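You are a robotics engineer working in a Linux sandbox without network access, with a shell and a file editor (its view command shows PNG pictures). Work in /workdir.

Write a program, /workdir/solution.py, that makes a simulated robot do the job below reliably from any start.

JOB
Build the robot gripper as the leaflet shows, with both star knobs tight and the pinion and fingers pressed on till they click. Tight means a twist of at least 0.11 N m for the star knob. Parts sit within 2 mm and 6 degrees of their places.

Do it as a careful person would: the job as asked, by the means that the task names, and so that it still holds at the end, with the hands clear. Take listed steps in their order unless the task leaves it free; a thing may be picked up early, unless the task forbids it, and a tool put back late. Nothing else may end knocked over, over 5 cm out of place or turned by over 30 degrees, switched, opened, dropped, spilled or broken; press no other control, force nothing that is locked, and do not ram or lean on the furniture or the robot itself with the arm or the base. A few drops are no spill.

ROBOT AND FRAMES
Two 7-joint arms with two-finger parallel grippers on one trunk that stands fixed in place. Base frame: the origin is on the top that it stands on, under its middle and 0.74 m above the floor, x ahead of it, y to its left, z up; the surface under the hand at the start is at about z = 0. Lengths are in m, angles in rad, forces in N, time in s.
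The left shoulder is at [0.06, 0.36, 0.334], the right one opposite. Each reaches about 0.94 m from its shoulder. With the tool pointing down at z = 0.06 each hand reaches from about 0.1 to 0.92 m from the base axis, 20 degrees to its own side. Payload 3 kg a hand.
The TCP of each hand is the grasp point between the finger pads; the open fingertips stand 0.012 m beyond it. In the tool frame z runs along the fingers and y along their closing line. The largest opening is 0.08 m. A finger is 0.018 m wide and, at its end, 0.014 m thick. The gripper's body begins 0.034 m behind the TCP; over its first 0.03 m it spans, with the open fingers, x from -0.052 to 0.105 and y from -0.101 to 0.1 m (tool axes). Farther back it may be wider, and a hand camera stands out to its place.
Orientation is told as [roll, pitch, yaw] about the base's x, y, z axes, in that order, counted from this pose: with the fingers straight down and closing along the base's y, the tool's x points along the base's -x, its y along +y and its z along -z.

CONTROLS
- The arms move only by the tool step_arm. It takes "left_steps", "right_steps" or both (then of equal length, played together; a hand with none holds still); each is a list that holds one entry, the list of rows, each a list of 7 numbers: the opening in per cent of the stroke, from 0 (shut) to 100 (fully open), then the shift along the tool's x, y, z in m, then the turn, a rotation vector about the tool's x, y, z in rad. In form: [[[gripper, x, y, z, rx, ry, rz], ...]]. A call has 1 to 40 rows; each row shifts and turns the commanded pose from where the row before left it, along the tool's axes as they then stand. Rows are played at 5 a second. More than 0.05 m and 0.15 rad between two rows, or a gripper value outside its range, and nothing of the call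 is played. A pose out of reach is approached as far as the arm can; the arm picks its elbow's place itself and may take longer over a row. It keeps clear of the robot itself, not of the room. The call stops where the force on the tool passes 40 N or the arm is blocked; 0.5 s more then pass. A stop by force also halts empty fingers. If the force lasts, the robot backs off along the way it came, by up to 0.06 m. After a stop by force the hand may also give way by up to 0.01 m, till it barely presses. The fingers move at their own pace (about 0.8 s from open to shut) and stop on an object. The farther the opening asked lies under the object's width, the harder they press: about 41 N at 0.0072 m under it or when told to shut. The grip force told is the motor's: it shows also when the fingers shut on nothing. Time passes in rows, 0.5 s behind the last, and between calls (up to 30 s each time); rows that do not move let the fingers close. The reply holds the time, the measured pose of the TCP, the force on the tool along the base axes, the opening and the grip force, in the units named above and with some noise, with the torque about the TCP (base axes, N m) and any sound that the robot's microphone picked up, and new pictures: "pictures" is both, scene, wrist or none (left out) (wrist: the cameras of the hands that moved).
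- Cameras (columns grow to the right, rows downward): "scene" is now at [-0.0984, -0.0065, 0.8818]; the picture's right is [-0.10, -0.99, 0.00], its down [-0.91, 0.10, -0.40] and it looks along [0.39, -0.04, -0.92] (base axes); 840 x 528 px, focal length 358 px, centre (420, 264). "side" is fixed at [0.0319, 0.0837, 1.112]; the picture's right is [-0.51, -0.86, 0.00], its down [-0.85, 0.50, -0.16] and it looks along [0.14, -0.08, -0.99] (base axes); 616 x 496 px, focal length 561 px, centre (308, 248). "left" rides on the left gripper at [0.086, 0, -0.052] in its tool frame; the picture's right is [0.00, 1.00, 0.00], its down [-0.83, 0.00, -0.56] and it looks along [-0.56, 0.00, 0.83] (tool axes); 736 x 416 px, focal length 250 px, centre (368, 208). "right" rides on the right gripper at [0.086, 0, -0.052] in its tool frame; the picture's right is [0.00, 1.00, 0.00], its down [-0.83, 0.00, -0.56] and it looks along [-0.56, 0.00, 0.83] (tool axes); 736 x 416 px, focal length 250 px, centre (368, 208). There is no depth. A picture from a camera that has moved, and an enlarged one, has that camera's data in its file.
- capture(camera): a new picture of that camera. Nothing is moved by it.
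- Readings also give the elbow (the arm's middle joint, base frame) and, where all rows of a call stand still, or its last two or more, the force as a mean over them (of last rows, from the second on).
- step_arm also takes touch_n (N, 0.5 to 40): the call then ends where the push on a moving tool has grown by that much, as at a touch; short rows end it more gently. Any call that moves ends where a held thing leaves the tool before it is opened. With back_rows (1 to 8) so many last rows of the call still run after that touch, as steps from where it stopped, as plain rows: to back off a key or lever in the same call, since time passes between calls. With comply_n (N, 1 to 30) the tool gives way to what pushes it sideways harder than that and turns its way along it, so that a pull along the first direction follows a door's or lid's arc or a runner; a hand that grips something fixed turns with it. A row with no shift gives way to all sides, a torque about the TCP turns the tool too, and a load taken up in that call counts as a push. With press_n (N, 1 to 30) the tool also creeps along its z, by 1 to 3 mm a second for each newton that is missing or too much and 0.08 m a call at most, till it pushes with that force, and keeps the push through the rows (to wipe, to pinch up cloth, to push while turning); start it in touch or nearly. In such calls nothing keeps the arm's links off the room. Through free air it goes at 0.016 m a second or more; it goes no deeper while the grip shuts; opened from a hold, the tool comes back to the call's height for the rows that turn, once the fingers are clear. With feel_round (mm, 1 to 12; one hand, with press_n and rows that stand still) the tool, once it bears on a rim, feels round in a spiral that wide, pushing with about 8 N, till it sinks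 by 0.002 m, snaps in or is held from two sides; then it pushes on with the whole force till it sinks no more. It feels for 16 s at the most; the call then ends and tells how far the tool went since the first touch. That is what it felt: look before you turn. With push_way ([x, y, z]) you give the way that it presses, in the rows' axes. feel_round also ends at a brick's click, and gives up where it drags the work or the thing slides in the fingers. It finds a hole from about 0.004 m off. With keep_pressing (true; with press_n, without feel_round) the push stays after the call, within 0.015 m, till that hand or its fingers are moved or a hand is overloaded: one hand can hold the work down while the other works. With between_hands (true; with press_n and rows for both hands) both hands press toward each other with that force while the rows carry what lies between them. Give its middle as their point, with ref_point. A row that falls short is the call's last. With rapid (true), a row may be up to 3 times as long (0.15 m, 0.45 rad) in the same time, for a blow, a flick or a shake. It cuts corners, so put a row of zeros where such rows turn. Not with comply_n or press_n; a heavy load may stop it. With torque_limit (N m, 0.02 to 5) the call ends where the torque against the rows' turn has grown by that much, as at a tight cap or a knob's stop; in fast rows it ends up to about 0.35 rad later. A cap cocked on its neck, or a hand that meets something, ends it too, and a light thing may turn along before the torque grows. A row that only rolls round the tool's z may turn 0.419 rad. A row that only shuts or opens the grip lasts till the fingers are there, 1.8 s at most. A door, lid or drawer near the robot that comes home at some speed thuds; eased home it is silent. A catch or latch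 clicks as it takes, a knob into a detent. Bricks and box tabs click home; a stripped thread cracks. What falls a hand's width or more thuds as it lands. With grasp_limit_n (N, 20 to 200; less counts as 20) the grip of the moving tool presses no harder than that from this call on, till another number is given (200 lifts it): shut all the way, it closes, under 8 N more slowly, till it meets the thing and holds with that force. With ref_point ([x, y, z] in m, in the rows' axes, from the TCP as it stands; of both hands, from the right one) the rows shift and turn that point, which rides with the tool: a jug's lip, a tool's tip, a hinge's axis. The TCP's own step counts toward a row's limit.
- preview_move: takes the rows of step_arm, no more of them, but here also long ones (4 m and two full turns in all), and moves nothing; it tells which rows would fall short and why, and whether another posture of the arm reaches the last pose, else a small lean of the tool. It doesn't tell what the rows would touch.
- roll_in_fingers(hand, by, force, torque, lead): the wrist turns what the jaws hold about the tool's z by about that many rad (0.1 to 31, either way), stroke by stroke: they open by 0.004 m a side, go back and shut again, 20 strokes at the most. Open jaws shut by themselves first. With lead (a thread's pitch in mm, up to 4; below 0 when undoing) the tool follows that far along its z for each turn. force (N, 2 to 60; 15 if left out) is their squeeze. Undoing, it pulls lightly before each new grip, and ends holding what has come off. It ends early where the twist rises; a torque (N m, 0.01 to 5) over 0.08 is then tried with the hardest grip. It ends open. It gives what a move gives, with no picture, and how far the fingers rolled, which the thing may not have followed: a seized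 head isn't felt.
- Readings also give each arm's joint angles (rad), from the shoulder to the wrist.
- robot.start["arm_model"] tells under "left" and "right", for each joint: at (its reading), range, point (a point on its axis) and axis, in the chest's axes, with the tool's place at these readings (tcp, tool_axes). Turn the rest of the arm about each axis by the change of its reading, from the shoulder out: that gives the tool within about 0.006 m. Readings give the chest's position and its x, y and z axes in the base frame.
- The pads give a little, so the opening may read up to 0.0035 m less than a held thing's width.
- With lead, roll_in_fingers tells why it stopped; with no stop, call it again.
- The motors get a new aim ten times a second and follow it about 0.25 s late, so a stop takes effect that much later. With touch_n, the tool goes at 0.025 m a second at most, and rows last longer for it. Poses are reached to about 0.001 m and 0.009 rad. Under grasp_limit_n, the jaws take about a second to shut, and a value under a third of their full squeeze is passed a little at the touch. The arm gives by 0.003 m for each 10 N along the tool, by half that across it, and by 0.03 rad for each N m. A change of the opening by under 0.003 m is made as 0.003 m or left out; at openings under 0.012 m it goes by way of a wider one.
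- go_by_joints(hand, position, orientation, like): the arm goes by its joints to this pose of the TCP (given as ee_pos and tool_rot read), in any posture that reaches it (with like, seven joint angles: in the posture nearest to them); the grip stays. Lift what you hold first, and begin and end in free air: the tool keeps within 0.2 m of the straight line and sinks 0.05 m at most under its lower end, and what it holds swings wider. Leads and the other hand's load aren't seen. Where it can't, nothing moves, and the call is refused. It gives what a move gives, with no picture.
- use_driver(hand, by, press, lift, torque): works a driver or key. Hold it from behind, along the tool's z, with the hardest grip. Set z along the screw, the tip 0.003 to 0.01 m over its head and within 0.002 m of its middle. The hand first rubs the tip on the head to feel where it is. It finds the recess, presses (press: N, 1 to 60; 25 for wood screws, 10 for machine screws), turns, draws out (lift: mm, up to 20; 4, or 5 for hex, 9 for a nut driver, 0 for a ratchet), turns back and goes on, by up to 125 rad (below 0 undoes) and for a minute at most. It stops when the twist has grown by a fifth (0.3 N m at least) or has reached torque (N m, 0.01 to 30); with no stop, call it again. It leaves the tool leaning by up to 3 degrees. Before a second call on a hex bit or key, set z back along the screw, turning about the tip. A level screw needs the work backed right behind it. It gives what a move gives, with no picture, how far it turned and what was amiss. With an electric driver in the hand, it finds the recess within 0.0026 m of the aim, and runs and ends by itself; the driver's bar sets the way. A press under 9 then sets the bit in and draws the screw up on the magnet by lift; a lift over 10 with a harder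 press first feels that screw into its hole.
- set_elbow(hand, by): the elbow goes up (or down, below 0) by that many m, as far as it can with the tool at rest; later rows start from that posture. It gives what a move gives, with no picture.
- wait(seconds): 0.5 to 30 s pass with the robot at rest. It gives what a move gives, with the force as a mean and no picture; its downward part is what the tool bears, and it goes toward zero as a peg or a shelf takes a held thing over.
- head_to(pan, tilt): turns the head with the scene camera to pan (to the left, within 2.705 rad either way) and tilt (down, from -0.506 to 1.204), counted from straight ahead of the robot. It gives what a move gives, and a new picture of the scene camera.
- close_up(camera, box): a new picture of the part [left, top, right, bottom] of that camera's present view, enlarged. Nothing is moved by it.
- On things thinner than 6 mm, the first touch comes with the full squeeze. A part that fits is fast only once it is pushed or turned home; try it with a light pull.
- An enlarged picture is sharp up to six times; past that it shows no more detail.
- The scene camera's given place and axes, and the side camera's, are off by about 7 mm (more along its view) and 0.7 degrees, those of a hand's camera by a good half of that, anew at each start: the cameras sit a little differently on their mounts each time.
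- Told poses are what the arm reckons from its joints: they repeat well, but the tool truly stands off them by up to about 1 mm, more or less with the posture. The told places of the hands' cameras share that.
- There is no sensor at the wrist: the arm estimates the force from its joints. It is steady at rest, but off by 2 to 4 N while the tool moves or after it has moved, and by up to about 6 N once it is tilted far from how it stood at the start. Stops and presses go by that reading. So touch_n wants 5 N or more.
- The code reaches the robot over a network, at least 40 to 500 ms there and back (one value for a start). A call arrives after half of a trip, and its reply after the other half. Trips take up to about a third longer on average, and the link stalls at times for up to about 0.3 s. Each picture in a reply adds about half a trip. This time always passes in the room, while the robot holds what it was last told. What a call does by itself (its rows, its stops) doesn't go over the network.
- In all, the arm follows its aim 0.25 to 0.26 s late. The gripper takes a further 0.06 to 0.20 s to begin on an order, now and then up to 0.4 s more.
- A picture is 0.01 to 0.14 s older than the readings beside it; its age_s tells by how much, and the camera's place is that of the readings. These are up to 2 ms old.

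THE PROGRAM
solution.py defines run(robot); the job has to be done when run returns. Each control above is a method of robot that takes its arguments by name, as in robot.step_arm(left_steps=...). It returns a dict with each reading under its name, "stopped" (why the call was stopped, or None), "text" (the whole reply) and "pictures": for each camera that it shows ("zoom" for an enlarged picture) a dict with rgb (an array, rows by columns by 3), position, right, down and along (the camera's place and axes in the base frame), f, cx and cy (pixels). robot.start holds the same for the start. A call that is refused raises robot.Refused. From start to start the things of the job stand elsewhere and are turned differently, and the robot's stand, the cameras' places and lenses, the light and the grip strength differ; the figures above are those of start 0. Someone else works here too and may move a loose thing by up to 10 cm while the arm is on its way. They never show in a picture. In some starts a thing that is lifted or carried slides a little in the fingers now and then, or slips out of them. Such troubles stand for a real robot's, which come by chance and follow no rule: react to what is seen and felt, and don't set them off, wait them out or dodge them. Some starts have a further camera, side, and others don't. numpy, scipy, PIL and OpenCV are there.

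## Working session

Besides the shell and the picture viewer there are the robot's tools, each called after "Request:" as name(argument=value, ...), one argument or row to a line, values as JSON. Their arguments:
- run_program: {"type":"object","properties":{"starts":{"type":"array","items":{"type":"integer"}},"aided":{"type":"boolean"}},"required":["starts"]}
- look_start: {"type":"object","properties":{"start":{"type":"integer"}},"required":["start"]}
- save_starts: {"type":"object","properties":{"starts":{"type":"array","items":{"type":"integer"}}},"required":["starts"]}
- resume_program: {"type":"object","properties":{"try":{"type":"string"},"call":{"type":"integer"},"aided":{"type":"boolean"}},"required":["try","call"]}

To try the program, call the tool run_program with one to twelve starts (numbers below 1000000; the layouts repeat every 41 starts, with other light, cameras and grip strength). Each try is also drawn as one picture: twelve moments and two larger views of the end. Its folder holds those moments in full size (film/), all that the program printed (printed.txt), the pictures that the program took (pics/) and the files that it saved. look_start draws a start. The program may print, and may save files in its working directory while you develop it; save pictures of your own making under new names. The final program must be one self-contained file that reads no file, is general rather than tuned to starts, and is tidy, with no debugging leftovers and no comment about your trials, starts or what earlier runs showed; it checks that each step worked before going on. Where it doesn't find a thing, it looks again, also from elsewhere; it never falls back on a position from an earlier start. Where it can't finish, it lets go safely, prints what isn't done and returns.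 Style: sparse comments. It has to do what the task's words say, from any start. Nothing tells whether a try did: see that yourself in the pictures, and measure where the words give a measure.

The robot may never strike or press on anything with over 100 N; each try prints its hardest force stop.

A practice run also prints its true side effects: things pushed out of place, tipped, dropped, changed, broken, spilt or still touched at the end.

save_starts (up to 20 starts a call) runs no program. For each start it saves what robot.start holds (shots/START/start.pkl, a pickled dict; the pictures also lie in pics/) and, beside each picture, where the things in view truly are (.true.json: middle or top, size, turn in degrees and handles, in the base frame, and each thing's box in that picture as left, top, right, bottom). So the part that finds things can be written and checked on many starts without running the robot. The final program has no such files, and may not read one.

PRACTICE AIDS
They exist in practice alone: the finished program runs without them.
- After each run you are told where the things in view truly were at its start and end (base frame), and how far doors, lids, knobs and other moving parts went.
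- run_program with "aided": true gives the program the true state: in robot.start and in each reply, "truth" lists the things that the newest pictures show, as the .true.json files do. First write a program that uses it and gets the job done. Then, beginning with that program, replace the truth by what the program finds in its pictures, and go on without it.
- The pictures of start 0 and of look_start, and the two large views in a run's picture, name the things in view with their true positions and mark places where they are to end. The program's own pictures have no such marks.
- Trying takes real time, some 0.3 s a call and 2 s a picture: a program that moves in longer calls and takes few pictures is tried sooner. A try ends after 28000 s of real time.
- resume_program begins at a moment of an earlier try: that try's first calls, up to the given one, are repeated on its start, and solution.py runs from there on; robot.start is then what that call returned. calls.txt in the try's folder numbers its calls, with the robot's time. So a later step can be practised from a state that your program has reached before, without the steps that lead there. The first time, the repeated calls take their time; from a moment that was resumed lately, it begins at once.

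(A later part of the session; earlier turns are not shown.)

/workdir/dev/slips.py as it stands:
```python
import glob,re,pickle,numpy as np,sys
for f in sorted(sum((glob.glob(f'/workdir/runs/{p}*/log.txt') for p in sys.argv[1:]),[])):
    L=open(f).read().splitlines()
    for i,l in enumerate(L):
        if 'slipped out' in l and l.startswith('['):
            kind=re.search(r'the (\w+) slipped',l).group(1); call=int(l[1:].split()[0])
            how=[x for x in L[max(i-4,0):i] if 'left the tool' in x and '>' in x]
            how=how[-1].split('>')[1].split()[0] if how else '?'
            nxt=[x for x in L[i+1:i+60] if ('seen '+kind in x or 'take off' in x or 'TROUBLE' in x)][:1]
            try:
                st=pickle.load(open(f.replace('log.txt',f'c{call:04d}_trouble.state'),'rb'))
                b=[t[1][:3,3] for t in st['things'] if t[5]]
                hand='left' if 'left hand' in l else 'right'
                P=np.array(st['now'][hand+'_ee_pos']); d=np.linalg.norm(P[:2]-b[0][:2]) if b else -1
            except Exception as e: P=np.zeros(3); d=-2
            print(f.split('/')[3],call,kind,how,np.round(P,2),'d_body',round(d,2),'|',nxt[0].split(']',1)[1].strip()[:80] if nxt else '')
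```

Request:
run_program(
  starts=[200,231,214,246,247,254,256,259,260,261,279,278],
  aided=true,
)

```text
start 200: the program ran to its end; ended at 1512 s after 606 calls; force stops 1, the hardest at 57 N; side effects: none; picture: runs/037_start200/film.png
truly, at the start (base frame, m): gripper body middle [0.275, 0.218, 0.03], turned -89.0 degrees; servo middle [0.433, 0.083, 0.021], turned 75.0 degrees; slotted cover middle [0.425, -0.135, 0.015], turned -90.0 degrees; toothed rack middle [0.361, 0.12, 0.018], turned -135.0 degrees; spacer middle [0.491, -0.087, 0.009], turned 26.0 degrees; finger tip middle [0.343, -0.028, 0.014], turned -65.0 degrees; toothed rack middle [0.243, 0.415, 0.018], turned -56.0 degrees; spacer middle [0.297, -0.013, 0.009], turned 155.0 degrees; finger tip middle [0.099, -0.023, 0.014], turned -176.0 degrees; pinion middle [0.162, 0.09, 0.004], turned -175.0 degrees; star knob middle [0.227, -0.055, 0.007], turned -142.0 degrees; gripper finger middle [0.28, -0.151, 0.007], turned 122.0 degrees; star knob middle [0.36, 0.044, 0.007], turned 179.0 degrees; gripper finger middle [0.046, -0.207, 0.007], turned 173.0 degrees; leaflet middle [0.624, 0.05, 0.133], turned -90.0 degrees; thumb nut middle [0.3, 0.56, 0.007], turned -90.0 degrees
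truly, at the end (base frame, m): gripper body middle [0.421, 0.244, 0.03], turned -91.0 degrees; servo middle [0.421, 0.254, 0.025], turned -91.0 degrees; slotted cover middle [0.421, 0.244, 0.05], turned -91.0 degrees; toothed rack middle [0.404, 0.243, 0.048], turned -91.0 degrees; spacer middle [0.422, 0.308, 0.039], turned 67.0 degrees; finger tip middle [0.422, 0.213, 0.1], turned -92.0 degrees; toothed rack middle [0.439, 0.243, 0.048], turned 89.0 degrees; spacer middle [0.421, 0.18, 0.039], turned 177.0 degrees; finger tip middle [0.421, 0.273, 0.1], turned -91.0 degrees; pinion middle [0.421, 0.244, 0.044], turned 134.0 degrees; star knob middle [0.422, 0.308, 0.059], turned 38.0 degrees; gripper finger middle [0.412, 0.213, 0.082], turned -92.0 degrees; star knob middle [0.42, 0.18, 0.059], turned -14.0 degrees; gripper finger middle [0.43, 0.273, 0.082], turned 89.0 degrees; carton of orange filament middle [0.46, -0.426, 0.105], turned -85.0 degrees; thumb nut middle [0.3, 0.56, 0.007], turned -90.0 degrees
[46] ('the left arm finds no free way')
[52] ('the left arm finds no free way')
[498] Lost('the finger slipped out of the left hand')
The gripper is built.

start 231: the program ran to its end; ended at 1677 s after 648 calls; force stops 1, the hardest at 40 N; side effects: none; picture: runs/037_start231/film.png
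truly, at the start (base frame, m): gripper body middle [0.235, 0.212, 0.03], turned 85.0 degrees; servo middle [0.43, 0.046, 0.021], turned -20.0 degrees; slotted cover middle [0.425, -0.335, 0.015], turned -90.0 degrees; toothed rack middle [0.396, -0.144, 0.018], turned 82.0 degrees; finger tip middle [0.354, -0.202, 0.014], turned 97.0 degrees; toothed rack middle [0.261, -0.279, 0.018], turned 31.0 degrees; spacer middle [0.324, -0.129, 0.009], turned -5.0 degrees; finger tip middle [0.288, -0.066, 0.014], turned -126.0 degrees; pinion middle [0.202, 0.058, 0.004], turned 16.0 degrees; star knob middle [0.251, 0.02, 0.007], turned 166.0 degrees; gripper finger middle [0.145, -0.169, 0.007], turned -139.0 degrees; star knob middle [0.268, -0.429, 0.007], turned 144.0 degrees; gripper finger middle [0.495, -0.328, 0.007], turned 169.0 degrees; leaflet middle [0.624, -0.15, 0.133], turned -90.0 degrees; carton of orange filament middle [0.46, -0.626, 0.105], turned -85.0 degrees; carton of grey filament middle [0.46, -0.62, 0.035], turned -92.0 degrees
truly, at the end (base frame, m): gripper body middle [0.343, 0.058, 0.03], turned -91.0 degrees; servo middle [0.344, 0.068, 0.025], turned -91.0 degrees; slotted cover middle [0.344, 0.058, 0.05], turned -91.0 degrees; toothed rack middle [0.326, 0.058, 0.048], turned -91.0 degrees; finger tip middle [0.344, 0.027, 0.1], turned 89.0 degrees; toothed rack middle [0.361, 0.057, 0.048], turned 89.0 degrees; spacer middle [0.343, -0.006, 0.039], turned 18.0 degrees; finger tip middle [0.344, 0.087, 0.1], turned 89.0 degrees; pinion middle [0.343, 0.058, 0.044], turned 21.0 degrees; star knob middle [0.342, -0.006, 0.059], turned 86.0 degrees; gripper finger middle [0.353, 0.087, 0.082], turned 89.0 degrees; star knob middle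 [0.345, 0.122, 0.059], turned -49.0 degrees; gripper finger middle [0.335, 0.028, 0.082], turned -92.0 degrees; carton of orange filament middle [0.46, -0.626, 0.105], turned -85.0 degrees; carton of grey filament middle [0.46, -0.62, 0.035], turned -92.0 degrees; gearbox cover middle [0.4, 0.475, 0.012], turned -85.0 degrees
[72] Lost("the servo isn't where it was")
[180] Lost("the spacer isn't where it was")
[245] Lost('the spacer slipped out of the left hand')
[597] Lost("the tip isn't where it was")
The gripper is built.

start 214: the program ran to its end; ended at 1500 s after 532 calls; force stops 0; side effects: none; picture: runs/037_start214/film.png
truly, at the start (base frame, m): gripper body middle [0.243, 0.012, 0.03], turned -79.0 degrees; servo middle [0.228, -0.133, 0.021], turned -112.0 degrees; slotted cover middle [0.375, -0.235, 0.015], turned -90.0 degrees; toothed rack middle [0.355, 0.159, 0.018], turned -17.0 degrees; spacer middle [0.373, -0.138, 0.009], turned 131.0 degrees; finger tip middle [0.431, 0.012, 0.014], turned -82.0 degrees; toothed rack middle [0.357, 0.027, 0.018], turned 163.0 degrees; spacer middle [0.167, -0.04, 0.009], turned 55.0 degrees; finger tip middle [0.127, -0.135, 0.014], turned -106.0 degrees; pinion middle [0.11, 0.116, 0.004], turned -64.0 degrees; star knob middle [0.273, 0.214, 0.007], turned -11.0 degrees; gripper finger middle [0.35, -0.086, 0.007], turned -66.0 degrees; star knob middle [0.285, -0.096, 0.007], turned -100.0 degrees; gripper finger middle [0.226, -0.246, 0.007], turned 24.0 degrees; leaflet middle [0.577, -0.082, 0.133], turned -90.0 degrees; thumb nut middle [0.25, 0.46, 0.007], turned -90.0 degrees
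truly, at the end (base frame, m): gripper body middle [0.299, 0.06, 0.03], turned -150.0 degrees; servo middle [0.308, 0.065, 0.025], turned -149.0 degrees; slotted cover middle [0.299, 0.06, 0.05], turned -150.0 degrees; toothed rack middle [0.308, 0.045, 0.048], turned 30.0 degrees; spacer middle [0.244, 0.027, 0.039], turned 148.0 degrees; finger tip middle [0.274, 0.043, 0.1], turned -150.0 degrees; toothed rack middle [0.29, 0.074, 0.048], turned -150.0 degrees; spacer middle [0.355, 0.092, 0.039], turned 24.0 degrees; finger tip middle [0.324, 0.077, 0.1], turned 31.0 degrees; pinion middle [0.299, 0.06, 0.044], turned -172.0 degrees; star knob middle [0.244, 0.028, 0.059], turned -150.0 degrees; gripper finger middle [0.269, 0.051, 0.082], turned -150.0 degrees; star knob middle [0.355, 0.092, 0.059], turned -149.0 degrees; gripper finger middle [0.329, 0.068, 0.082], turned 30.0 degrees; carton of orange filament middle [0.41, -0.526, 0.105], turned -85.0 degrees; carton of grey filament middle [0.41, -0.52, 0.035], turned -92.0 degrees
[143] ("the jaws didn't get hold of the spacer")
[149] Lost("the spacer isn't where it was")
[333] ("the hands didn't get to the knob together")
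The gripper is built.

start 246: the program ran to its end; ended at 1572 s after 583 calls; force stops 1, the hardest at 40 N; side effects: none; picture: runs/037_start246/film.png
truly, at the start (base frame, m): gripper body middle [0.396, -0.115, 0.03], turned -116.0 degrees; servo middle [0.271, 0.049, 0.021], turned 151.0 degrees; slotted cover middle [0.425, -0.285, 0.015], turned -90.0 degrees; toothed rack middle [0.246, 0.23, 0.018], turned -123.0 degrees; spacer middle [0.201, -0.124, 0.009], turned 68.0 degrees; finger tip middle [0.261, -0.278, 0.014], turned -22.0 degrees; toothed rack middle [0.068, -0.002, 0.018], turned -91.0 degrees; spacer middle [0.39, -0.009, 0.009], turned 119.0 degrees; finger tip middle [0.28, -0.085, 0.014], turned -166.0 degrees; pinion middle [0.403, 0.047, 0.004], turned 137.0 degrees; star knob middle [0.191, -0.386, 0.007], turned -120.0 degrees; gripper finger middle [0.276, -0.418, 0.007], turned -81.0 degrees; star knob middle [0.27, -0.011, 0.007], turned 101.0 degrees; gripper finger middle [0.363, -0.42, 0.007], turned -159.0 degrees; leaflet middle [0.612, -0.091, 0.133], turned -89.0 degrees; carton of orange filament middle [0.46, -0.576, 0.105], turned -85.0 degrees
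truly, at the end (base frame, m): gripper body middle [0.398, -0.116, 0.03], turned -118.0 degrees; servo middle [0.403, -0.107, 0.025], turned -118.0 degrees; slotted cover middle [0.398, -0.116, 0.05], turned -118.0 degrees; toothed rack middle [0.383, -0.107, 0.048], turned -118.0 degrees; spacer middle [0.429, -0.06, 0.039], turned 90.0 degrees; finger tip middle [0.412, -0.09, 0.1], turned 62.0 degrees; toothed rack middle [0.414, -0.124, 0.048], turned 62.0 degrees; spacer middle [0.368, -0.173, 0.039], turned 89.0 degrees; finger tip middle [0.386, -0.142, 0.1], turned 62.0 degrees; pinion middle [0.399, -0.116, 0.044], turned 129.0 degrees; star knob middle [0.428, -0.06, 0.059], turned 40.0 degrees; gripper finger middle [0.421, -0.094, 0.082], turned 62.0 degrees; star knob middle [0.368, -0.172, 0.059], turned -77.0 degrees; gripper finger middle [0.377, -0.137, 0.082], turned -118.0 degrees; carton of orange filament middle [0.46, -0.576, 0.105], turned -85.0 degrees; thumb nut middle [0.3, 0.47, 0.007], turned -90.0 degrees
The gripper is built.

start 247: the program ran to its end; ended at 1667 s after 621 calls; force stops 0; side effects: none; picture: runs/037_start247/film.png
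truly, at the start (base frame, m): gripper body middle [0.419, -0.108, 0.03], turned 174.0 degrees; servo middle [0.215, -0.392, 0.021], turned 54.0 degrees; slotted cover middle [0.425, -0.335, 0.015], turned -90.0 degrees; toothed rack middle [0.218, -0.047, 0.018], turned 18.0 degrees; spacer middle [0.49, -0.4, 0.009], turned -178.0 degrees; finger tip middle [0.156, -0.161, 0.014], turned -108.0 degrees; toothed rack middle [0.259, -0.154, 0.018], turned 78.0 degrees; spacer middle [0.31, -0.164, 0.009], turned -165.0 degrees; finger tip middle [0.436, -0.474, 0.014], turned -71.0 degrees; pinion middle [0.312, -0.261, 0.004], turned 80.0 degrees; star knob middle [0.257, -0.277, 0.007], turned -56.0 degrees; gripper finger middle [0.173, -0.246, 0.007], turned 34.0 degrees; star knob middle [0.469, -0.217, 0.007], turned 154.0 degrees; gripper finger middle [0.315, -0.421, 0.007], turned 24.0 degrees; carton of orange filament middle [0.46, -0.626, 0.105], turned -85.0 degrees; leaflet middle [0.624, -0.15, 0.133], turned -90.0 degrees
truly, at the end (base frame, m): gripper body middle [0.339, -0.003, 0.03], turned 90.0 degrees; servo middle [0.339, -0.013, 0.025], turned 89.0 degrees; slotted cover middle [0.339, -0.003, 0.05], turned -90.0 degrees; toothed rack middle [0.322, -0.003, 0.048], turned -90.0 degrees; spacer middle [0.338, -0.067, 0.039], turned -112.0 degrees; finger tip middle [0.338, 0.026, 0.1], turned -90.0 degrees; toothed rack middle [0.357, -0.004, 0.048], turned 90.0 degrees; spacer middle [0.339, 0.06, 0.039], turned -135.0 degrees; finger tip middle [0.341, -0.033, 0.1], turned 90.0 degrees; pinion middle [0.339, -0.003, 0.044], turned 112.0 degrees; star knob middle [0.339, -0.067, 0.059], turned 4.0 degrees; gripper finger middle [0.348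, 0.026, 0.082], turned 89.0 degrees; star knob middle [0.339, 0.061, 0.059], turned 69.0 degrees; gripper finger middle [0.331, -0.033, 0.082], turned -90.0 degrees; carton of orange filament middle [0.46, -0.626, 0.105], turned -85.0 degrees; carton of grey filament middle [0.46, -0.62, 0.035], turned -92.0 degrees
[323] Lost('the knob slipped out of the left hand')
[377] ('the knob slid in the jaws')
The gripper is built.

start 254: the program ran to its end; ended at 1420 s after 547 calls; force stops 0; side effects: none; picture: runs/037_start254/film.png
truly, at the start (base frame, m): gripper body middle [0.286, 0.038, 0.03], turned 11.0 degrees; servo middle [0.25, 0.202, 0.021], turned -177.0 degrees; slotted cover middle [0.425, -0.235, 0.015], turned -90.0 degrees; toothed rack middle [0.196, 0.267, 0.018], turned -72.0 degrees; spacer middle [0.442, -0.114, 0.009], turned 8.0 degrees; finger tip middle [0.405, -0.126, 0.014], turned 179.0 degrees; toothed rack middle [0.372, 0.118, 0.018], turned 177.0 degrees; spacer middle [0.268, -0.106, 0.009], turned -128.0 degrees; finger tip middle [0.223, -0.22, 0.014], turned 75.0 degrees; pinion middle [0.33, -0.071, 0.004], turned 24.0 degrees; star knob middle [0.173, 0.151, 0.007], turned -71.0 degrees; gripper finger middle [0.348, -0.219, 0.007], turned -82.0 degrees; star knob middle [0.23, -0.101, 0.007], turned 47.0 degrees; gripper finger middle [0.112, -0.2, 0.007], turned -114.0 degrees; leaflet middle [0.623, -0.012, 0.133], turned -90.0 degrees; gearbox cover middle [0.4, 0.575, 0.012], turned -85.0 degrees
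truly, at the end (base frame, m): gripper body middle [0.261, 0.039, 0.03], turned 89.0 degrees; servo middle [0.261, 0.028, 0.025], turned 89.0 degrees; slotted cover middle [0.261, 0.038, 0.05], turned -91.0 degrees; toothed rack middle [0.244, 0.038, 0.048], turned -91.0 degrees; spacer middle [0.262, 0.102, 0.039], turned 7.0 degrees; finger tip middle [0.262, 0.067, 0.1], turned -91.0 degrees; toothed rack middle [0.279, 0.037, 0.048], turned 89.0 degrees; spacer middle [0.26, -0.025, 0.039], turned -109.0 degrees; finger tip middle [0.262, 0.008, 0.1], turned 88.0 degrees; pinion middle [0.261, 0.038, 0.044], turned 21.0 degrees; star knob middle [0.26, -0.025, 0.059], turned -164.0 degrees; gripper finger middle [0.271, 0.067, 0.082], turned 89.0 degrees; star knob middle [0.262, 0.103, 0.059], turned 49.0 degrees; gripper finger middle [0.252, 0.008, 0.082], turned -92.0 degrees; carton of orange filament middle [0.46, -0.526, 0.105], turned -85.0 degrees; gearbox cover middle [0.4, 0.575, 0.012], turned -85.0 degrees
[128] ('the rack slid in the jaws')
[131] Lost('the rack slipped out of the left hand')
[210] ('the cover slid in the jaws')
The gripper is built.

start 256: the program ran to its end; ended at 2072 s after 842 calls; force stops 0; side effects: none; picture: runs/037_start256/film.png
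truly, at the start (base frame, m): gripper body middle [0.36, -0.068, 0.03], turned 119.0 degrees; servo middle [0.346, 0.136, 0.021], turned 7.0 degrees; slotted cover middle [0.425, -0.235, 0.015], turned -90.0 degrees; toothed rack middle [0.429, 0.116, 0.018], turned -57.0 degrees; spacer middle [0.134, 0.103, 0.009], turned -146.0 degrees; finger tip middle [0.297, -0.371, 0.014], turned -175.0 degrees; toothed rack middle [0.197, -0.022, 0.018], turned -53.0 degrees; spacer middle [0.331, 0.038, 0.009], turned 31.0 degrees; finger tip middle [0.37, -0.191, 0.014], turned -19.0 degrees; pinion middle [0.257, 0.118, 0.004], turned -56.0 degrees; star knob middle [0.257, -0.39, 0.007], turned -103.0 degrees; gripper finger middle [0.108, -0.038, 0.007], turned -137.0 degrees; star knob middle [0.327, -0.238, 0.007], turned 176.0 degrees; gripper finger middle [0.09, -0.121, 0.007], turned 18.0 degrees; leaflet middle [0.611, 0.029, 0.133], turned -96.0 degrees; carton of orange filament middle [0.46, -0.526, 0.105], turned -85.0 degrees
truly, at the end (base frame, m): gripper body middle [0.3, -0.002, 0.03], turned 89.0 degrees; servo middle [0.299, -0.013, 0.025], turned 89.0 degrees; slotted cover middle [0.299, -0.003, 0.05], turned -91.0 degrees; toothed rack middle [0.316, -0.003, 0.048], turned 89.0 degrees; spacer middle [0.301, 0.062, 0.039], turned 148.0 degrees; finger tip middle [0.3, -0.033, 0.1], turned -91.0 degrees; toothed rack middle [0.282, -0.003, 0.048], turned -91.0 degrees; spacer middle [0.298, -0.066, 0.039], turned 99.0 degrees; finger tip middle [0.298, 0.027, 0.1], turned -91.0 degrees; pinion middle [0.299, -0.003, 0.044], turned -92.0 degrees; star knob middle [0.298, -0.066, 0.059], turned -99.0 degrees; gripper finger middle [0.308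, 0.026, 0.082], turned 90.0 degrees; star knob middle [0.301, 0.062, 0.059], turned 88.0 degrees; gripper finger middle [0.291, -0.033, 0.082], turned -92.0 degrees; carton of orange filament middle [0.46, -0.526, 0.105], turned -85.0 degrees; gearbox cover middle [0.4, 0.575, 0.012], turned -85.0 degrees
[46] Lost('the servo slipped out of the left hand')
[76] Lost('the servo slipped out of the left hand')
[109] Lost('the servo slipped out of the right hand')
[239] ("the jaws didn't get hold of the spacer")
[273] ('something is in the way under the body')
[283] Lost("the spacer isn't where it was")
[366] ("the hands didn't get to the knob together")
[455] Lost('the knob slipped out of the right hand')
[548] ('the knob slid in the jaws')
[562] Lost('the knob slipped out of the right hand')
[697] Lost('the finger slipped out of the left hand')
The gripper is built.

start 259: the program ran to its end; ended at 1451 s after 590 calls; force stops 1, the hardest at 47 N; side effects: none; picture: runs/037_start259/film.png
truly, at the start (base frame, m): gripper body middle [0.12, 0.172, 0.03], turned -2.0 degrees; servo middle [0.398, -0.039, 0.021], turned -7.0 degrees; slotted cover middle [0.375, -0.185, 0.015], turned -90.0 degrees; toothed rack middle [0.189, 0.276, 0.018], turned -177.0 degrees; spacer middle [0.286, -0.118, 0.009], turned -77.0 degrees; finger tip middle [0.432, 0.043, 0.014], turned 20.0 degrees; toothed rack middle [0.283, 0.075, 0.018], turned -127.0 degrees; spacer middle [0.263, 0.294, 0.009], turned 84.0 degrees; finger tip middle [0.48, -0.258, 0.014], turned -86.0 degrees; pinion middle [0.238, -0.06, 0.004], turned 9.0 degrees; star knob middle [0.087, -0.041, 0.007], turned 36.0 degrees; gripper finger middle [0.15, 0.072, 0.007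], turned 31.0 degrees; star knob middle [0.225, 0.016, 0.007], turned 72.0 degrees; gripper finger middle [0.216, 0.079, 0.007], turned 92.0 degrees; leaflet middle [0.582, 0.0, 0.133], turned -90.0 degrees; thumb nut middle [0.25, 0.51, 0.007], turned -90.0 degrees
truly, at the end (base frame, m): gripper body middle [0.38, 0.162, 0.03], turned -91.0 degrees; servo middle [0.381, 0.172, 0.025], turned -91.0 degrees; slotted cover middle [0.381, 0.162, 0.05], turned -92.0 degrees; toothed rack middle [0.398, 0.162, 0.048], turned 88.0 degrees; spacer middle [0.379, 0.098, 0.039], turned -52.0 degrees; finger tip middle [0.38, 0.193, 0.1], turned 88.0 degrees; toothed rack middle [0.363, 0.162, 0.048], turned -91.0 degrees; spacer middle [0.382, 0.225, 0.039], turned 60.0 degrees; finger tip middle [0.382, 0.131, 0.1], turned -92.0 degrees; pinion middle [0.38, 0.162, 0.044], turned 23.0 degrees; star knob middle [0.382, 0.226, 0.059], turned -123.0 degrees; gripper finger middle [0.39, 0.193, 0.082], turned 88.0 degrees; star knob middle [0.379, 0.098, 0.059], turned -122.0 degrees; gripper finger middle [0.372, 0.132, 0.082], turned -92.0 degrees; carton of orange filament middle [0.41, -0.476, 0.105], turned -85.0 degrees; carton of grey filament middle [0.41, -0.47, 0.035], turned -92.0 degrees
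[197] ('the spacer slid in the jaws')
The gripper is built.

start 260: the program ran to its end; ended at 1464 s after 586 calls; force stops 0; side effects: none; picture: runs/037_start260/film.png
truly, at the start (base frame, m): gripper body middle [0.251, -0.272, 0.03], turned -116.0 degrees; servo middle [0.33, 0.116, 0.021], turned 87.0 degrees; slotted cover middle [0.378, -0.283, 0.015], turned -86.0 degrees; toothed rack middle [0.195, 0.245, 0.018], turned -130.0 degrees; spacer middle [0.292, 0.134, 0.009], turned -147.0 degrees; finger tip middle [0.371, -0.155, 0.014], turned 156.0 degrees; toothed rack middle [0.411, 0.043, 0.018], turned 37.0 degrees; spacer middle [0.22, -0.136, 0.009], turned 27.0 degrees; finger tip middle [0.434, -0.401, 0.014], turned 122.0 degrees; pinion middle [0.173, 0.118, 0.004], turned -45.0 degrees; star knob middle [0.293, -0.117, 0.007], turned 144.0 degrees; gripper finger middle [0.164, -0.066, 0.007], turned -70.0 degrees; star knob middle [0.091, -0.12, 0.007], turned -100.0 degrees; gripper finger middle [0.076, -0.187, 0.007], turned 131.0 degrees; leaflet middle [0.582, -0.139, 0.133], turned -91.0 degrees; carton of orange filament middle [0.41, -0.576, 0.105], turned -85.0 degrees
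truly, at the end (base frame, m): gripper body middle [0.318, -0.022, 0.03], turned 149.0 degrees; servo middle [0.327, -0.028, 0.025], turned 149.0 degrees; slotted cover middle [0.318, -0.022, 0.05], turned -31.0 degrees; toothed rack middle [0.309, -0.037, 0.048], turned -31.0 degrees; spacer middle [0.263, 0.011, 0.039], turned -159.0 degrees; finger tip middle [0.292, -0.008, 0.1], turned 149.0 degrees; toothed rack middle [0.328, -0.008, 0.048], turned 149.0 degrees; spacer middle [0.373, -0.056, 0.039], turned 40.0 degrees; finger tip middle [0.344, -0.037, 0.1], turned 148.0 degrees; pinion middle [0.318, -0.023, 0.044], turned -144.0 degrees; star knob middle [0.263, 0.011, 0.059], turned -33.0 degrees; gripper finger middle [0.297, 0.0, 0.082], turned 149.0 degrees; star knob middle [0.373, -0.056, 0.059], turned -166.0 degrees; gripper finger middle [0.34, -0.045, 0.082], turned -32.0 degrees; carton of orange filament middle [0.41, -0.576, 0.105], turned -85.0 degrees; carton of grey filament middle [0.41, -0.57, 0.035], turned -92.0 degrees
[98] ("the jaws didn't get hold of the pinion")
[104] Lost("the pinion isn't where it was")
The gripper is built.

start 261: the program ran to its end; ended at 1651 s after 654 calls; force stops 1, the hardest at 40 N; side effects: none; picture: runs/037_start261/film.png
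truly, at the start (base frame, m): gripper body middle [0.133, -0.066, 0.03], turned -168.0 degrees; servo middle [0.195, 0.222, 0.021], turned 72.0 degrees; slotted cover middle [0.381, -0.198, 0.015], turned -87.0 degrees; toothed rack middle [0.417, -0.027, 0.018], turned -75.0 degrees; spacer middle [0.27, 0.196, 0.009], turned -56.0 degrees; finger tip middle [0.307, 0.005, 0.014], turned -160.0 degrees; toothed rack middle [0.292, 0.131, 0.018], turned 159.0 degrees; spacer middle [0.148, 0.177, 0.009], turned -35.0 degrees; finger tip middle [0.28, 0.056, 0.014], turned 167.0 degrees; pinion middle [0.251, 0.268, 0.004], turned -88.0 degrees; star knob middle [0.378, 0.054, 0.007], turned 167.0 degrees; gripper finger middle [0.229, -0.322, 0.007], turned 160.0 degrees; star knob middle [0.246, 0.009, 0.007], turned 56.0 degrees; gripper finger middle [0.311, -0.078, 0.007], turned -34.0 degrees; leaflet middle [0.577, -0.01, 0.133], turned -90.0 degrees; carton of orange filament middle [0.41, -0.476, 0.105], turned -85.0 degrees
truly, at the end (base frame, m): gripper body middle [0.402, 0.2, 0.03], turned -89.0 degrees; servo middle [0.402, 0.209, 0.025], turned -89.0 degrees; slotted cover middle [0.402, 0.2, 0.05], turned -89.0 degrees; toothed rack middle [0.42, 0.199, 0.048], turned 91.0 degrees; spacer middle [0.404, 0.135, 0.039], turned -79.0 degrees; finger tip middle [0.402, 0.229, 0.1], turned -89.0 degrees; toothed rack middle [0.385, 0.198, 0.048], turned -89.0 degrees; spacer middle [0.402, 0.264, 0.039], turned -54.0 degrees; finger tip middle [0.404, 0.169, 0.1], turned -89.0 degrees; pinion middle [0.402, 0.199, 0.044], turned -134.0 degrees; star knob middle [0.403, 0.136, 0.059], turned 48.0 degrees; gripper finger middle [0.411, 0.229, 0.082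], turned 91.0 degrees; star knob middle [0.401, 0.264, 0.059], turned -163.0 degrees; gripper finger middle [0.395, 0.169, 0.082], turned -89.0 degrees; carton of orange filament middle [0.41, -0.476, 0.105], turned -85.0 degrees; carton of grey filament middle [0.41, -0.47, 0.035], turned -92.0 degrees
[90] Lost('the servo slipped out of the right hand')
[190] Lost('the rack slipped out of the right hand')
[203] ('something is in the way next to the rack')
[208] Lost("the rack isn't where it was")
The gripper is built.

start 279: the program ran to its end; ended at 1671 s after 549 calls; force stops 1, the hardest at 40 N; side effects: none; picture: runs/037_start279/film.png
truly, at the start (base frame, m): gripper body middle [0.09, 0.113, 0.03], turned -98.0 degrees; servo middle [0.35, 0.081, 0.021], turned 4.0 degrees; slotted cover middle [0.42, -0.123, 0.015], turned -85.0 degrees; toothed rack middle [0.269, 0.147, 0.018], turned 172.0 degrees; spacer middle [0.452, 0.233, 0.009], turned -48.0 degrees; finger tip middle [0.288, 0.07, 0.014], turned -91.0 degrees; toothed rack middle [0.267, -0.113, 0.018], turned 48.0 degrees; spacer middle [0.4, 0.14, 0.009], turned 88.0 degrees; finger tip middle [0.336, -0.003, 0.014], turned -159.0 degrees; pinion middle [0.424, 0.023, 0.004], turned 103.0 degrees; star knob middle [0.222, 0.01, 0.007], turned 174.0 degrees; gripper finger middle [0.178, -0.069, 0.007], turned -84.0 degrees; star knob middle [0.42, 0.076, 0.007], turned -131.0 degrees; gripper finger middle [0.216, -0.247, 0.007], turned -6.0 degrees; leaflet middle [0.608, 0.085, 0.133], turned -89.0 degrees; carton of orange filament middle [0.46, -0.426, 0.105], turned -85.0 degrees
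truly, at the end (base frame, m): gripper body middle [0.341, 0.26, 0.03], turned 60.0 degrees; servo middle [0.337, 0.251, 0.025], turned 60.0 degrees; slotted cover middle [0.341, 0.26, 0.05], turned -120.0 degrees; toothed rack middle [0.356, 0.251, 0.048], turned 60.0 degrees; spacer middle [0.309, 0.205, 0.039], turned -12.0 degrees; finger tip middle [0.327, 0.236, 0.1], turned -120.0 degrees; toothed rack middle [0.327, 0.27, 0.048], turned -120.0 degrees; spacer middle [0.373, 0.315, 0.039], turned 118.0 degrees; finger tip middle [0.355, 0.287, 0.1], turned -120.0 degrees; pinion middle [0.342, 0.26, 0.044], turned 126.0 degrees; star knob middle [0.309, 0.204, 0.059], turned 14.0 degrees; gripper finger middle [0.363, 0.282, 0.082], turned 61.0 degrees; star knob middle [0.373, 0.316, 0.059], turned 147.0 degrees; gripper finger middle [0.319, 0.24, 0.082], turned -119.0 degrees; carton of orange filament middle [0.46, -0.426, 0.105], turned -85.0 degrees; thumb nut middle [0.3, 0.56, 0.007], turned -90.0 degrees
[495] ("the jaws didn't get hold of the tip")
[501] Lost("the tip isn't where it was")
The gripper is built.

start 278: the program ran to its end; ended at 1624 s after 679 calls; force stops 0; side effects: none; picture: runs/037_start278/film.png
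truly, at the start (base frame, m): gripper body middle [0.363, 0.178, 0.03], turned 51.0 degrees; servo middle [0.336, 0.317, 0.021], turned 156.0 degrees; slotted cover middle [0.427, -0.149, 0.015], turned -86.0 degrees; toothed rack middle [0.075, 0.224, 0.018], turned 173.0 degrees; spacer middle [0.105, 0.059, 0.009], turned -135.0 degrees; finger tip middle [0.225, -0.073, 0.014], turned 159.0 degrees; toothed rack middle [0.47, 0.168, 0.018], turned -98.0 degrees; spacer middle [0.349, 0.378, 0.009], turned 177.0 degrees; finger tip middle [0.224, 0.094, 0.014], turned 130.0 degrees; pinion middle [0.462, 0.312, 0.004], turned -57.0 degrees; star knob middle [0.215, 0.16, 0.007], turned 134.0 degrees; gripper finger middle [0.415, 0.04, 0.007], turned 6.0 degrees; star knob middle [0.304, -0.299, 0.007], turned 68.0 degrees; gripper finger middle [0.277, -0.199, 0.007], turned 155.0 degrees; leaflet middle [0.624, 0.025, 0.133], turned -90.0 degrees; thumb nut middle [0.3, 0.56, 0.007], turned -90.0 degrees
truly, at the end (base frame, m): gripper body middle [0.362, 0.176, 0.03], turned 52.0 degrees; servo middle [0.356, 0.168, 0.025], turned 52.0 degrees; slotted cover middle [0.362, 0.176, 0.05], turned -128.0 degrees; toothed rack middle [0.349, 0.187, 0.048], turned -128.0 degrees; spacer middle [0.323, 0.126, 0.039], turned -160.0 degrees; finger tip middle [0.379, 0.201, 0.1], turned -128.0 degrees; toothed rack middle [0.376, 0.165, 0.048], turned 52.0 degrees; spacer middle [0.401, 0.227, 0.039], turned -175.0 degrees; finger tip middle [0.345, 0.152, 0.1], turned 52.0 degrees; pinion middle [0.363, 0.176, 0.044], turned -38.0 degrees; star knob middle [0.402, 0.226, 0.059], turned 52.0 degrees; gripper finger middle [0.338, 0.158, 0.082], turned -128.0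 degrees; star knob middle [0.323, 0.125, 0.059], turned -83.0 degrees; gripper finger middle [0.387, 0.195, 0.082], turned 52.0 degrees; carton of orange filament middle [0.46, -0.426, 0.105], turned -85.0 degrees; thumb nut middle [0.3, 0.62, 0.007], turned -90.0 degrees
[187] ('the spacer slid in the jaws')
[205] ('the spacer slid in the jaws')
[242] ('the cover slid in the jaws')
[260] ('the cover slid in the jaws')
[425] Lost("the knob isn't where it was")
The gripper is built.
```

```bash
cd /workdir; ls dev | tr '\n' ' '; echo; ls runs/037_start200 | grep -v '^s0\|^c0' | head; cat dev/lg.sh; python dev/slips.py 037 | cut -c1-220 | head -50
```

```text
allmock.sh base.py body.pkl body2.pkl diag.py ed.py hooks.py lg.sh lib.py m33.py m33b.py mc.py mock.py pmodels.py probe_data.pkl resume.py sites slips.py st.py state66.pkl t1.py t10.py t11.py t12.py t13.py t14.py t15.py t16.py t17.py t18.py t19.py t2.py t20.py t21.py t22.py t23.py t24.py t25.py t26.py t3.py t30.py t31.py t32.py t33.py t34.py t35.py t36.py t37.py t38.py t39.py t4.py t40.py t41.py t42.py t43.py t44.py t45.py t46.py t47.py t48.py t49.py t5.py t50.py t51.py t52.py t53.py t54.py t6.py t7.py t8.py t9.py tr.py tri.py util.py x0.py x1.py x10.py x2.py x3.py x4.py x4s.py x5.py x6.py x7.py x8.py x9.py xdrop.py xres.py 
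calls.txt
film
film.png
log.txt
pics
printed.txt
solution.py
#!/bin/bash
awk -v a=$2 -v b=$3 '{n=substr($1,2)+0} n>=a && n<=b' /workdir/runs/$1/log.txt | grep -v "stops so far: [0-9]*, the hardest at [0-9]* N$" | cut -c1-${4:-200}
037_start200 498 finger go_by_joints [ 0.28 -0.15  0.2 ] d_body 0.42 | seen finger 0.69 [ 0.298 -0.14   0.007] up [ 0.994  0.    -0.113] 36
037_start231 245 spacer step_arm [0.2  0.1  0.03] d_body 0.15 | seen spacer 0.66 [0.2   0.095 0.009] up [0. 0. 1.] 0
037_start247 323 knob go_by_joints [ 0.26 -0.27  0.09] d_body 0.28 | seen knob 0.43 [ 0.215 -0.259  0.009] up [0.    1.    0.002] -45
037_start254 131 rack go_by_joints [0.37 0.01 0.15] d_body 0.12 | seen rack 0.44 [ 0.342 -0.03   0.018] up [0. 0. 1.] -31
037_start256 46 servo step_arm [0.34 0.14 0.11] d_body 0.2 | seen servo 0.62 [0.386 0.092 0.01 ] up [0. 1. 0.] -24
037_start256 76 servo step_arm [0.41 0.24 0.09] d_body 0.31 | seen servo 0.59 [0.406 0.24  0.01 ] up [0. 1. 0.] 58
037_start256 109 servo go_by_joints [0.36 0.16 0.12] d_body 0.23 | seen servo 0.54 [0.272 0.233 0.01 ] up [ 0. -1.  0.] 157
037_start256 455 knob go_by_joints [0.38 0.17 0.11] d_body 0.19 | seen knob 0.43 [0.173 0.101 0.009] up [0.    1.    0.002] 160
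037_start256 562 knob step_arm [0.4  0.16 0.09] d_body 0.19 | seen knob 0.61 [0.4   0.16  0.007] up [-0. -0.  1.] -143
037_start256 697 finger step_arm [ 0.2  -0.19  0.1 ] d_body 0.21 | seen finger 0.69 [ 0.133 -0.192  0.007] up [-0.994  0.    -0.113] -23
037_start261 90 servo step_arm [0.2  0.1  0.11] d_body 0.22 | seen servo 0.68 [0.216 0.105 0.02 ] up [0. 0. 1.] -6
037_start261 190 rack step_arm [0.23 0.11 0.1 ] d_body 0.19 | seen rack 0.49 [0.255 0.104 0.007] up [0. 1. 0.] 40
```

```bash
cd /workdir; grep -v "rows\|^\[.*\] *swing" runs/037_start200/log.txt | cut -c1-200 | sed -n 1,90p
```

```text
[0 t0] ## finding the kit
[1 t1] wall 0.7260000000000003
[7 t12] wall 0.7280000000000003
[9 t12]   refit carton 1.22 [ 2. -4. 40.]
[9 t12] bulky carton True 1.32 [ 0.472 -0.446] -3
[9 t12]   refit leaflet 0.94 [4. 8. 0.]
[9 t12] bulky leaflet True 0.94 [0.544 0.027] 0
[9 t12]   refit leaflet 0.72 [0. 4. 0.]
[9 t12] bulky leaflet False 0.74 [0.515 0.81 ] 0
[9 t12]   seen body 0.68 [0.295 0.199 0.029] up [0. 0. 1.] -90
[9 t12]   seen cover 0.82 [ 0.441 -0.157  0.014] up [0. 0. 1.] 90
[10 t12]   seen servo 0.73 [0.451 0.061 0.02 ] up [0. 0. 1.] 75
[10 t12]   seen pinion 0.68 [0.179 0.071 0.004] up [-0. -0.  1.] -175
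[10 t12]   seen rack 0.54 [0.379 0.1   0.018] up [0. 0. 1.] -136
[10 t12]   seen spacer 0.78 [ 0.313 -0.033  0.009] up [0. 0. 1.] 0
[10 t12]   seen spacer 0.73 [ 0.507 -0.109  0.009] up [0. 0. 1.] 0
[10 t12]   seen knob 0.7 [ 0.243 -0.074  0.007] up [0. 0. 1.] 8
[10 t12]   seen knob 0.6 [0.377 0.023 0.007] up [0. 0. 1.] 29
[10 t12]   seen finger 0.69 [ 0.295 -0.171  0.007] up [-0.994  0.    -0.113] -59
[10 t12]   seen tip 0.7 [ 0.359 -0.049  0.014] up [0. 0. 1.] 114
[11 t12]   seen finger 0.61 [ 0.059 -0.224  0.007] up [-0.994  0.    -0.113] -7
[11 t12]   seen tip 0.34 [ 0.116 -0.041  0.014] up [0. 0. 1.] 2
[13 t12]   seen knob 0.73 [ 0.243 -0.074  0.007] up [0. 0. 1.] 6
[15 t12]   seen finger 0.61 [ 0.059 -0.224  0.007] up [-0.994  0.    -0.113] -7
[16 t12]   seen rack 0.58 [0.244 0.421 0.018] up [0. 0. 1.] -55
[19 t12]   views left 0.0
[22 t41] identify body left [np.float64(0.17), np.float64(0.41)] [-20.8  21.4   1.3] up [0. 0. 1.] z 0.0
[30 t55]   calibration view 0.54 [ 0.2 -0.8  4.1 -1.4  6.3 -2.3]
[30 t55]   calibration view 0.66 [  3.4  -1.6   4.1 -11.4   2.9  -3.4]
[30 t55]   calibration view 0.75 [ 1.   2.6  3.5  5.8  0.8 -3.1]
[30 t55]   calibration view 0.69 [ 4.3  1.8  3.5 -1.9 -5.8 -3.2]
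[30 t55]   mount [-1.53 -1.4   2.99  9.15 -2.89 -1.33] residual 0.105
[30 t55]   calibration view 0.54 [ 0.1 -0.1  0.2 -3.8 -3.2  0.7]
[30 t55]   calibration view 0.66 [-0.  -0.   0.1 -2.   0.8 -0.4]
[30 t55]   calibration view 0.73 [-0.  -0.  -0.1 -1.5  2.7 -0.1]
[30 t55]   calibration view 0.69 [-0.1  0.1 -0.1  0.2  3.7 -0.1]
[30 t55]   mount [-1.52 -1.33  3.    9.57 -2.88 -1.64] residual 0.106
[30 t55]   calibration view 0.54 [ 0.2 -0.1  0.2 -3.9 -3.7  0.6]
[30 t55]   calibration view 0.66 [-0.   0.   0.1 -1.6  0.7 -0.5]
[30 t55]   calibration view 0.73 [-0.  -0.1 -0.1 -2.   2.8 -0.2]
[30 t55]   calibration view 0.69 [-0.1  0.1 -0.1  0.3  4.1 -0.2]
[30 t55]   mount [-1.52 -1.33  3.    9.59 -2.88 -1.66] residual 0.106
[31 t55] identify body left [np.float64(0.75), np.float64(0.65)] [ 0.1  0.  -0.1] up [0. 0. 1.] z -0.1
[31 t55] site [0.275 0.218 0.031] -1.55 5.6
[31 t55]   shift body 270 202 32 [np.float64(8.4), np.float64(9.1), np.float64(9.4), np.float64(10.0), np.float64(8.9)]
[37 t99] identify body left [np.float64(0.74), np.float64(0.63)] [-0.2 -0.2  0.2] up [0. 0. 1.] z 0.0
[39 t103]   low 0.6 [ 0.2 -0.4  0.   0.   0.   0.3] joint [ 0.1 -0.2  0.1  0.   0.  -0.2]
[41 t105]   shut body 0.0559 0.65 [0.3 0.1 0.  0.  0.  1.1] hold [ 0.5 -0.   0.4 -3.7  1.  -3.1]
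[42 t107] REFUSED go_by_joints it found no way there; nothing moved
[43 t111] REFUSED go_by_joints it found no way there; nothing moved
[44 t114] REFUSED go_by_joints it found no way there; nothing moved
[45 t117] REFUSED go_by_joints it found no way there; nothing moved
[46 t120] TROUBLE Trouble('the left arm finds no free way') 
[47 t120]   refit leaflet 0.16 [ 6.  4. 20.]
[47 t120] REFUSED go_by_joints it found no way there; nothing moved
[48 t123] REFUSED go_by_joints it found no way there; nothing moved
[49 t126] REFUSED go_by_joints it found no way there; nothing moved
[51 t130] REFUSED go_by_joints it found no way there; nothing moved
[52 t133] TROUBLE Trouble('the left arm finds no free way') 
[54 t135] REFUSED go_by_joints it found no way there; nothing moved
[55 t138] REFUSED go_by_joints it found no way there; nothing moved
[56 t141] REFUSED go_by_joints it found no way there; nothing moved
[57 t144] REFUSED go_by_joints it found no way there; nothing moved
[58 t146] TROUBLE Trouble('the left arm finds no free way') 
[59 t146]   refit leaflet 0.06 [-20.   8. -60.]
[65 t162]       > step_arm {'touch_n': 6} stopped in row 9 (left hand): the force on the tool changed by as much as was asked; the commanded pose now lies on the row's line, as far along as the tool g
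[65 t162]   put body [-0.9  0.2 -1.3  1.9  0.8  4.2] height 1.5 [ 0.9 -2.   1.4]
[67 t164] site [0.26  0.12  0.031] -1.57 5.6
[67 t164]   shift body 270 204 26 [np.float64(7.2), np.float64(7.5), np.float64(7.9), np.float64(7.1), np.float64(7.9)]
[70 t194] identify body left [np.float64(0.77), np.float64(0.64)] [ 0.4 -0.4 -0.4] up [0. 0. 1.] z -0.4
[72 t198]   low 0.56 [ 0.2 -0.1  0.   0.   0.   2. ] joint [ 0.1 -0.1  0.   0.   0.  -0.1]
[74 t200]   shut body 0.0559 0.57 [-0.2  0.   0.   0.   0.  -4.3] hold [ 0.   0.2  0.6  3.9 -0.2 -1.1]
[78 t209]       > step_arm {'touch_n': 6} stopped in row 11 (left hand): the force on the tool changed by as much as was asked; the commanded pose now lies on the row's line, as far along as the tool 
[78 t209]   put body [-0.4 -0.1 -1.1 -1.9  1.8 -0.7] height 1.1 [0.6 2.5 2.3]
[80 t211] site [0.42  0.24  0.031] -1.57 0.7407993724690295
[80 t211]   views right 0.0
[86 t223] identify body right [np.float64(0.27), np.float64(0.3)] [-3.4  6.   0.2] up [0. 0. 1.] z 0.2
[92 t232]   calibration view 0.67 [ 0.8 -1.8  7.5  1.1  1.3 -2.4]
[92 t232]   calibration view 0.66 [ 4.2 -4.2  7.4 -1.5  1.8 -2.2]
[92 t232]   calibration view 0.73 [12.   8.5  7.4 -3.1  0.7 -2.3]
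[92 t232]   calibration view 0.72 [ 8.4 10.6  7.4 -2.   0.2 -2.8]
[92 t232]   mount [-4.97  0.24  9.13  0.83 -5.34  6.22] residual 0.097
[92 t232]   calibration view 0.67 [-0.   0.1  0.1  0.3  0.4 -0. ]
[92 t232]   calibration view 0.66 [-0.  -0.2 -0.  -2.   0.5  0.1]
[92 t232]   calibration view 0.73 [ 0.1 -0.1 -0.1 -2.3  1.7  0. ]
[92 t232]   calibration view 0.72 [-0.1 -0.1 -0.  -1.8  1.3 -0.5]
[92 t232]   mount [-4.96  0.24  9.13  0.82 -5.38  6.25] residual 0.097
[92 t232]   calibration view 0.67 [-0.   0.1  0.1  0.3  0.4 -0. ]
[92 t232]   calibration view 0.66 [-0.  -0.2 -0.  -2.   0.5  0.1]
[92 t232]   calibration view 0.73 [ 0.1 -0.1 -0.1 -2.3  1.7  0. ]
```

```bash
cd /workdir; dev/lg.sh 037_start200 41 66 190
```

```text
[41 t105]   shut body 0.0559 0.65 [0.3 0.1 0.  0.  0.  1.1] hold [ 0.5 -0.   0.4 -3.7  1.  -3.1]
[42 t107]    rows 3 miss [ 0.1  0.7  0.5 -3.3 -0.2 -1.2] F [ 0.4  1.1 -2.4] w 0.0559
[42 t107] REFUSED go_by_joints it found no way there; nothing moved
[42 t107]    by rows [ 0.43  0.1  -0.57 -2.79  2.38  3.44 -1.78] [ 0.05  0.03 -0.31 -2.81  0.99  3.01  0.01]
[43 t111]    rows 10 miss [-0.2  0.  -0.3 -3.  -4.  -0.5] F [-0.6 -1.1 -2. ] w 0.0559
[43 t111] REFUSED go_by_joints it found no way there; nothing moved
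[43 t111]    by rows [-1.3   0.39  0.97 -2.39  2.55  3.49 -1.75] [-0.8   0.07  0.42 -2.69  1.16  3.08 -0.05]
[44 t114]    rows 10 miss [-0.9 -0.3 -0.5 -0.1  0.5 -3.2] F [-0.1 -0.8 -0.5] w 0.0559
[44 t114] REFUSED go_by_joints it found no way there; nothing moved
[44 t114]    by rows [-1.42  0.38  0.99 -2.32  2.52  3.45 -1.61] [-0.88  0.17  0.47 -2.57  1.06  3.01  0.1 ]
[45 t117]    rows 10 miss [ 0.  -0.4  0.8  1.   1.4  3.2] F [-0.4 -0.6 -1.7] w 0.0559
[45 t117] REFUSED go_by_joints it found no way there; nothing moved
[45 t117]    by rows [-1.42  0.57  1.02 -2.16  2.45  3.53 -1.53] [-1.14  0.31  0.72 -2.44  1.38  3.27 -0.36]
[46 t120]    rows 10 miss [-0.8 -0.  -0.  -5.1 -2.6 -0.5] F [-0.9 -0.2 -3.4] w 0.0559
[46 t120] TROUBLE Trouble('the left arm finds no free way') 
[47 t120]   refit leaflet 0.16 [ 6.  4. 20.]
[47 t120] REFUSED go_by_joints it found no way there; nothing moved
[47 t120]    by rows [-1.2   0.41  0.74 -2.18  2.3   3.36 -1.38] [-1.08  0.17  0.39 -2.52  1.3   2.96  0.69]
[48 t123]    rows 11 miss [-0.  -0.9  0.2  5.5 -7.   1.8] F [ 0.2 -0.8 -1.2] w 0.0559
[48 t123] REFUSED go_by_joints it found no way there; nothing moved
[48 t123]    by rows [-1.75  0.6   1.06 -2.14  2.52  3.5  -0.83] [-1.37  0.17  0.56 -2.5   1.38  2.94  0.99]
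[49 t126]    rows 10 miss [-0.1 -0.5  0.5  0.9 -8.6  1.8] F [ 0.1 -1.2 -0.9] w 0.0559
[49 t126] REFUSED go_by_joints it found no way there; nothing moved
[49 t126]    by rows [-1.94  0.64  1.13 -2.13  2.52  3.48 -0.45] [-1.46  0.19  0.59 -2.49  1.38  2.93  1.17]
[50 t129]    rows 10 miss [-0.3 -0.3  0.8 -0.4 -1.4  1.7] F [ 0.   0.5 -2.5] w 0.0559
[51 t130]    swing left [-1.96  0.62  1.27 -2.1   2.44  3.56  0.  ] miss 0.008 0.8 
[51 t130] REFUSED go_by_joints it found no way there; nothing moved
[51 t130]    by rows [-1.96  0.62  1.27 -2.1   2.43  3.57  0.01] [-1.46  0.28  0.66 -2.48  1.36  3.06  1.38]
[52 t133]    rows 10 miss [ 0.2 -0.4  0.1 -1.5  0.   0.9] F [ 0.9 -1.  -2.9] w 0.0559
[52 t133] TROUBLE Trouble('the left arm finds no free way') 
[54 t135]    swing left [-1.81  0.58  1.2  -2.14  2.23  3.54  0.47] miss 0.023 0.2 
[54 t135] REFUSED go_by_joints it found no way there; nothing moved
[54 t135]    by rows [-1.8   0.57  1.19 -2.13  2.26  3.53  0.44] [-1.26  0.24  0.48 -2.5   1.13  3.03  1.45]
[55 t138]    rows 10 miss [-0.1 -0.1 -0.7 -0.7  1.7 -0.3] F [ 0.6  1.  -2.4] w 0.0559
[55 t138] REFUSED go_by_joints it found no way there; nothing moved
[55 t138]    by rows [-1.87  0.72  1.17 -2.18  2.07  3.59  0.23] [-1.44  0.41  0.59 -2.24  1.04  3.    1.34]
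[56 t141]    rows 10 miss [-0.4  0.3 -0.   0.8  1.7 -0.3] F [-0.2  1.  -2.3] w 0.0559
[56 t141] REFUSED go_by_joints it found no way there; nothing moved
[56 t141]    by rows [-1.87  1.    1.24 -1.83  2.04  3.71 -0.07] [-1.44  0.55  0.62 -2.07  1.02  3.05  1.19]
[57 t144]    rows 10 miss [-0.7  0.1  0.3  0.6  4.   2. ] F [-0.3  0.1 -2.9] w 0.0559
[57 t144] REFUSED go_by_joints it found no way there; nothing moved
[57 t144]    by rows [-1.77  1.1   1.23 -1.64  2.01  3.7  -0.25] [-1.39  0.6   0.61 -1.97  1.    3.05  1.1 ]
[58 t146]    rows 10 miss [-0.5  0.5  0.3 -0.1  0.1  3.4] F [-1.7 -1.3 -2.7] w 0.0559
[58 t146] TROUBLE Trouble('the left arm finds no free way') 
[59 t146]   refit leaflet 0.06 [-20.   8. -60.]
[60 t149]    swing left [-1.56  0.91  0.93 -1.35  2.74  3.67 -0.9 ] miss 0.094 0.9 
[61 t151]    swing left [-1.03  0.43  0.28 -1.99  2.48  3.38 -1.39] miss 0.021 0.6 
[62 t155]    swing left [-0.49 -0.08 -0.41 -2.63  2.32  3.09 -1.94] miss 0.068 0.1 
[63 t156]    swing left [-0.16  0.17 -0.4  -2.63  2.51  3.41 -2.3 ] miss 0.049 0.5 
[64 t159]    rows 12 miss [-0.8 -0.1  0.1  2.9  0.8  4.2] F [ 0.1 -0.9 -1.8] w 0.0559
[65 t162]       > step_arm {'touch_n': 6} stopped in row 9 (left hand): the force on the tool changed by as much as was asked; the commanded pose now lies on the row's line, as far along as 
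[65 t162]    rows 10 miss [-1.5  0.2 -3.2  1.9  0.8  4.2] F [ 0.9 -2.   1.4] w 0.0559
[65 t162]   put body [-0.9  0.2 -1.3  1.9  0.8  4.2] height 1.5 [ 0.9 -2.   1.4]
[66 t163]    rows 2 miss [ 0.  0.  0.  1.  0. -0.] F [ 0.4 -0.7 -0.3] w 0.0679
```

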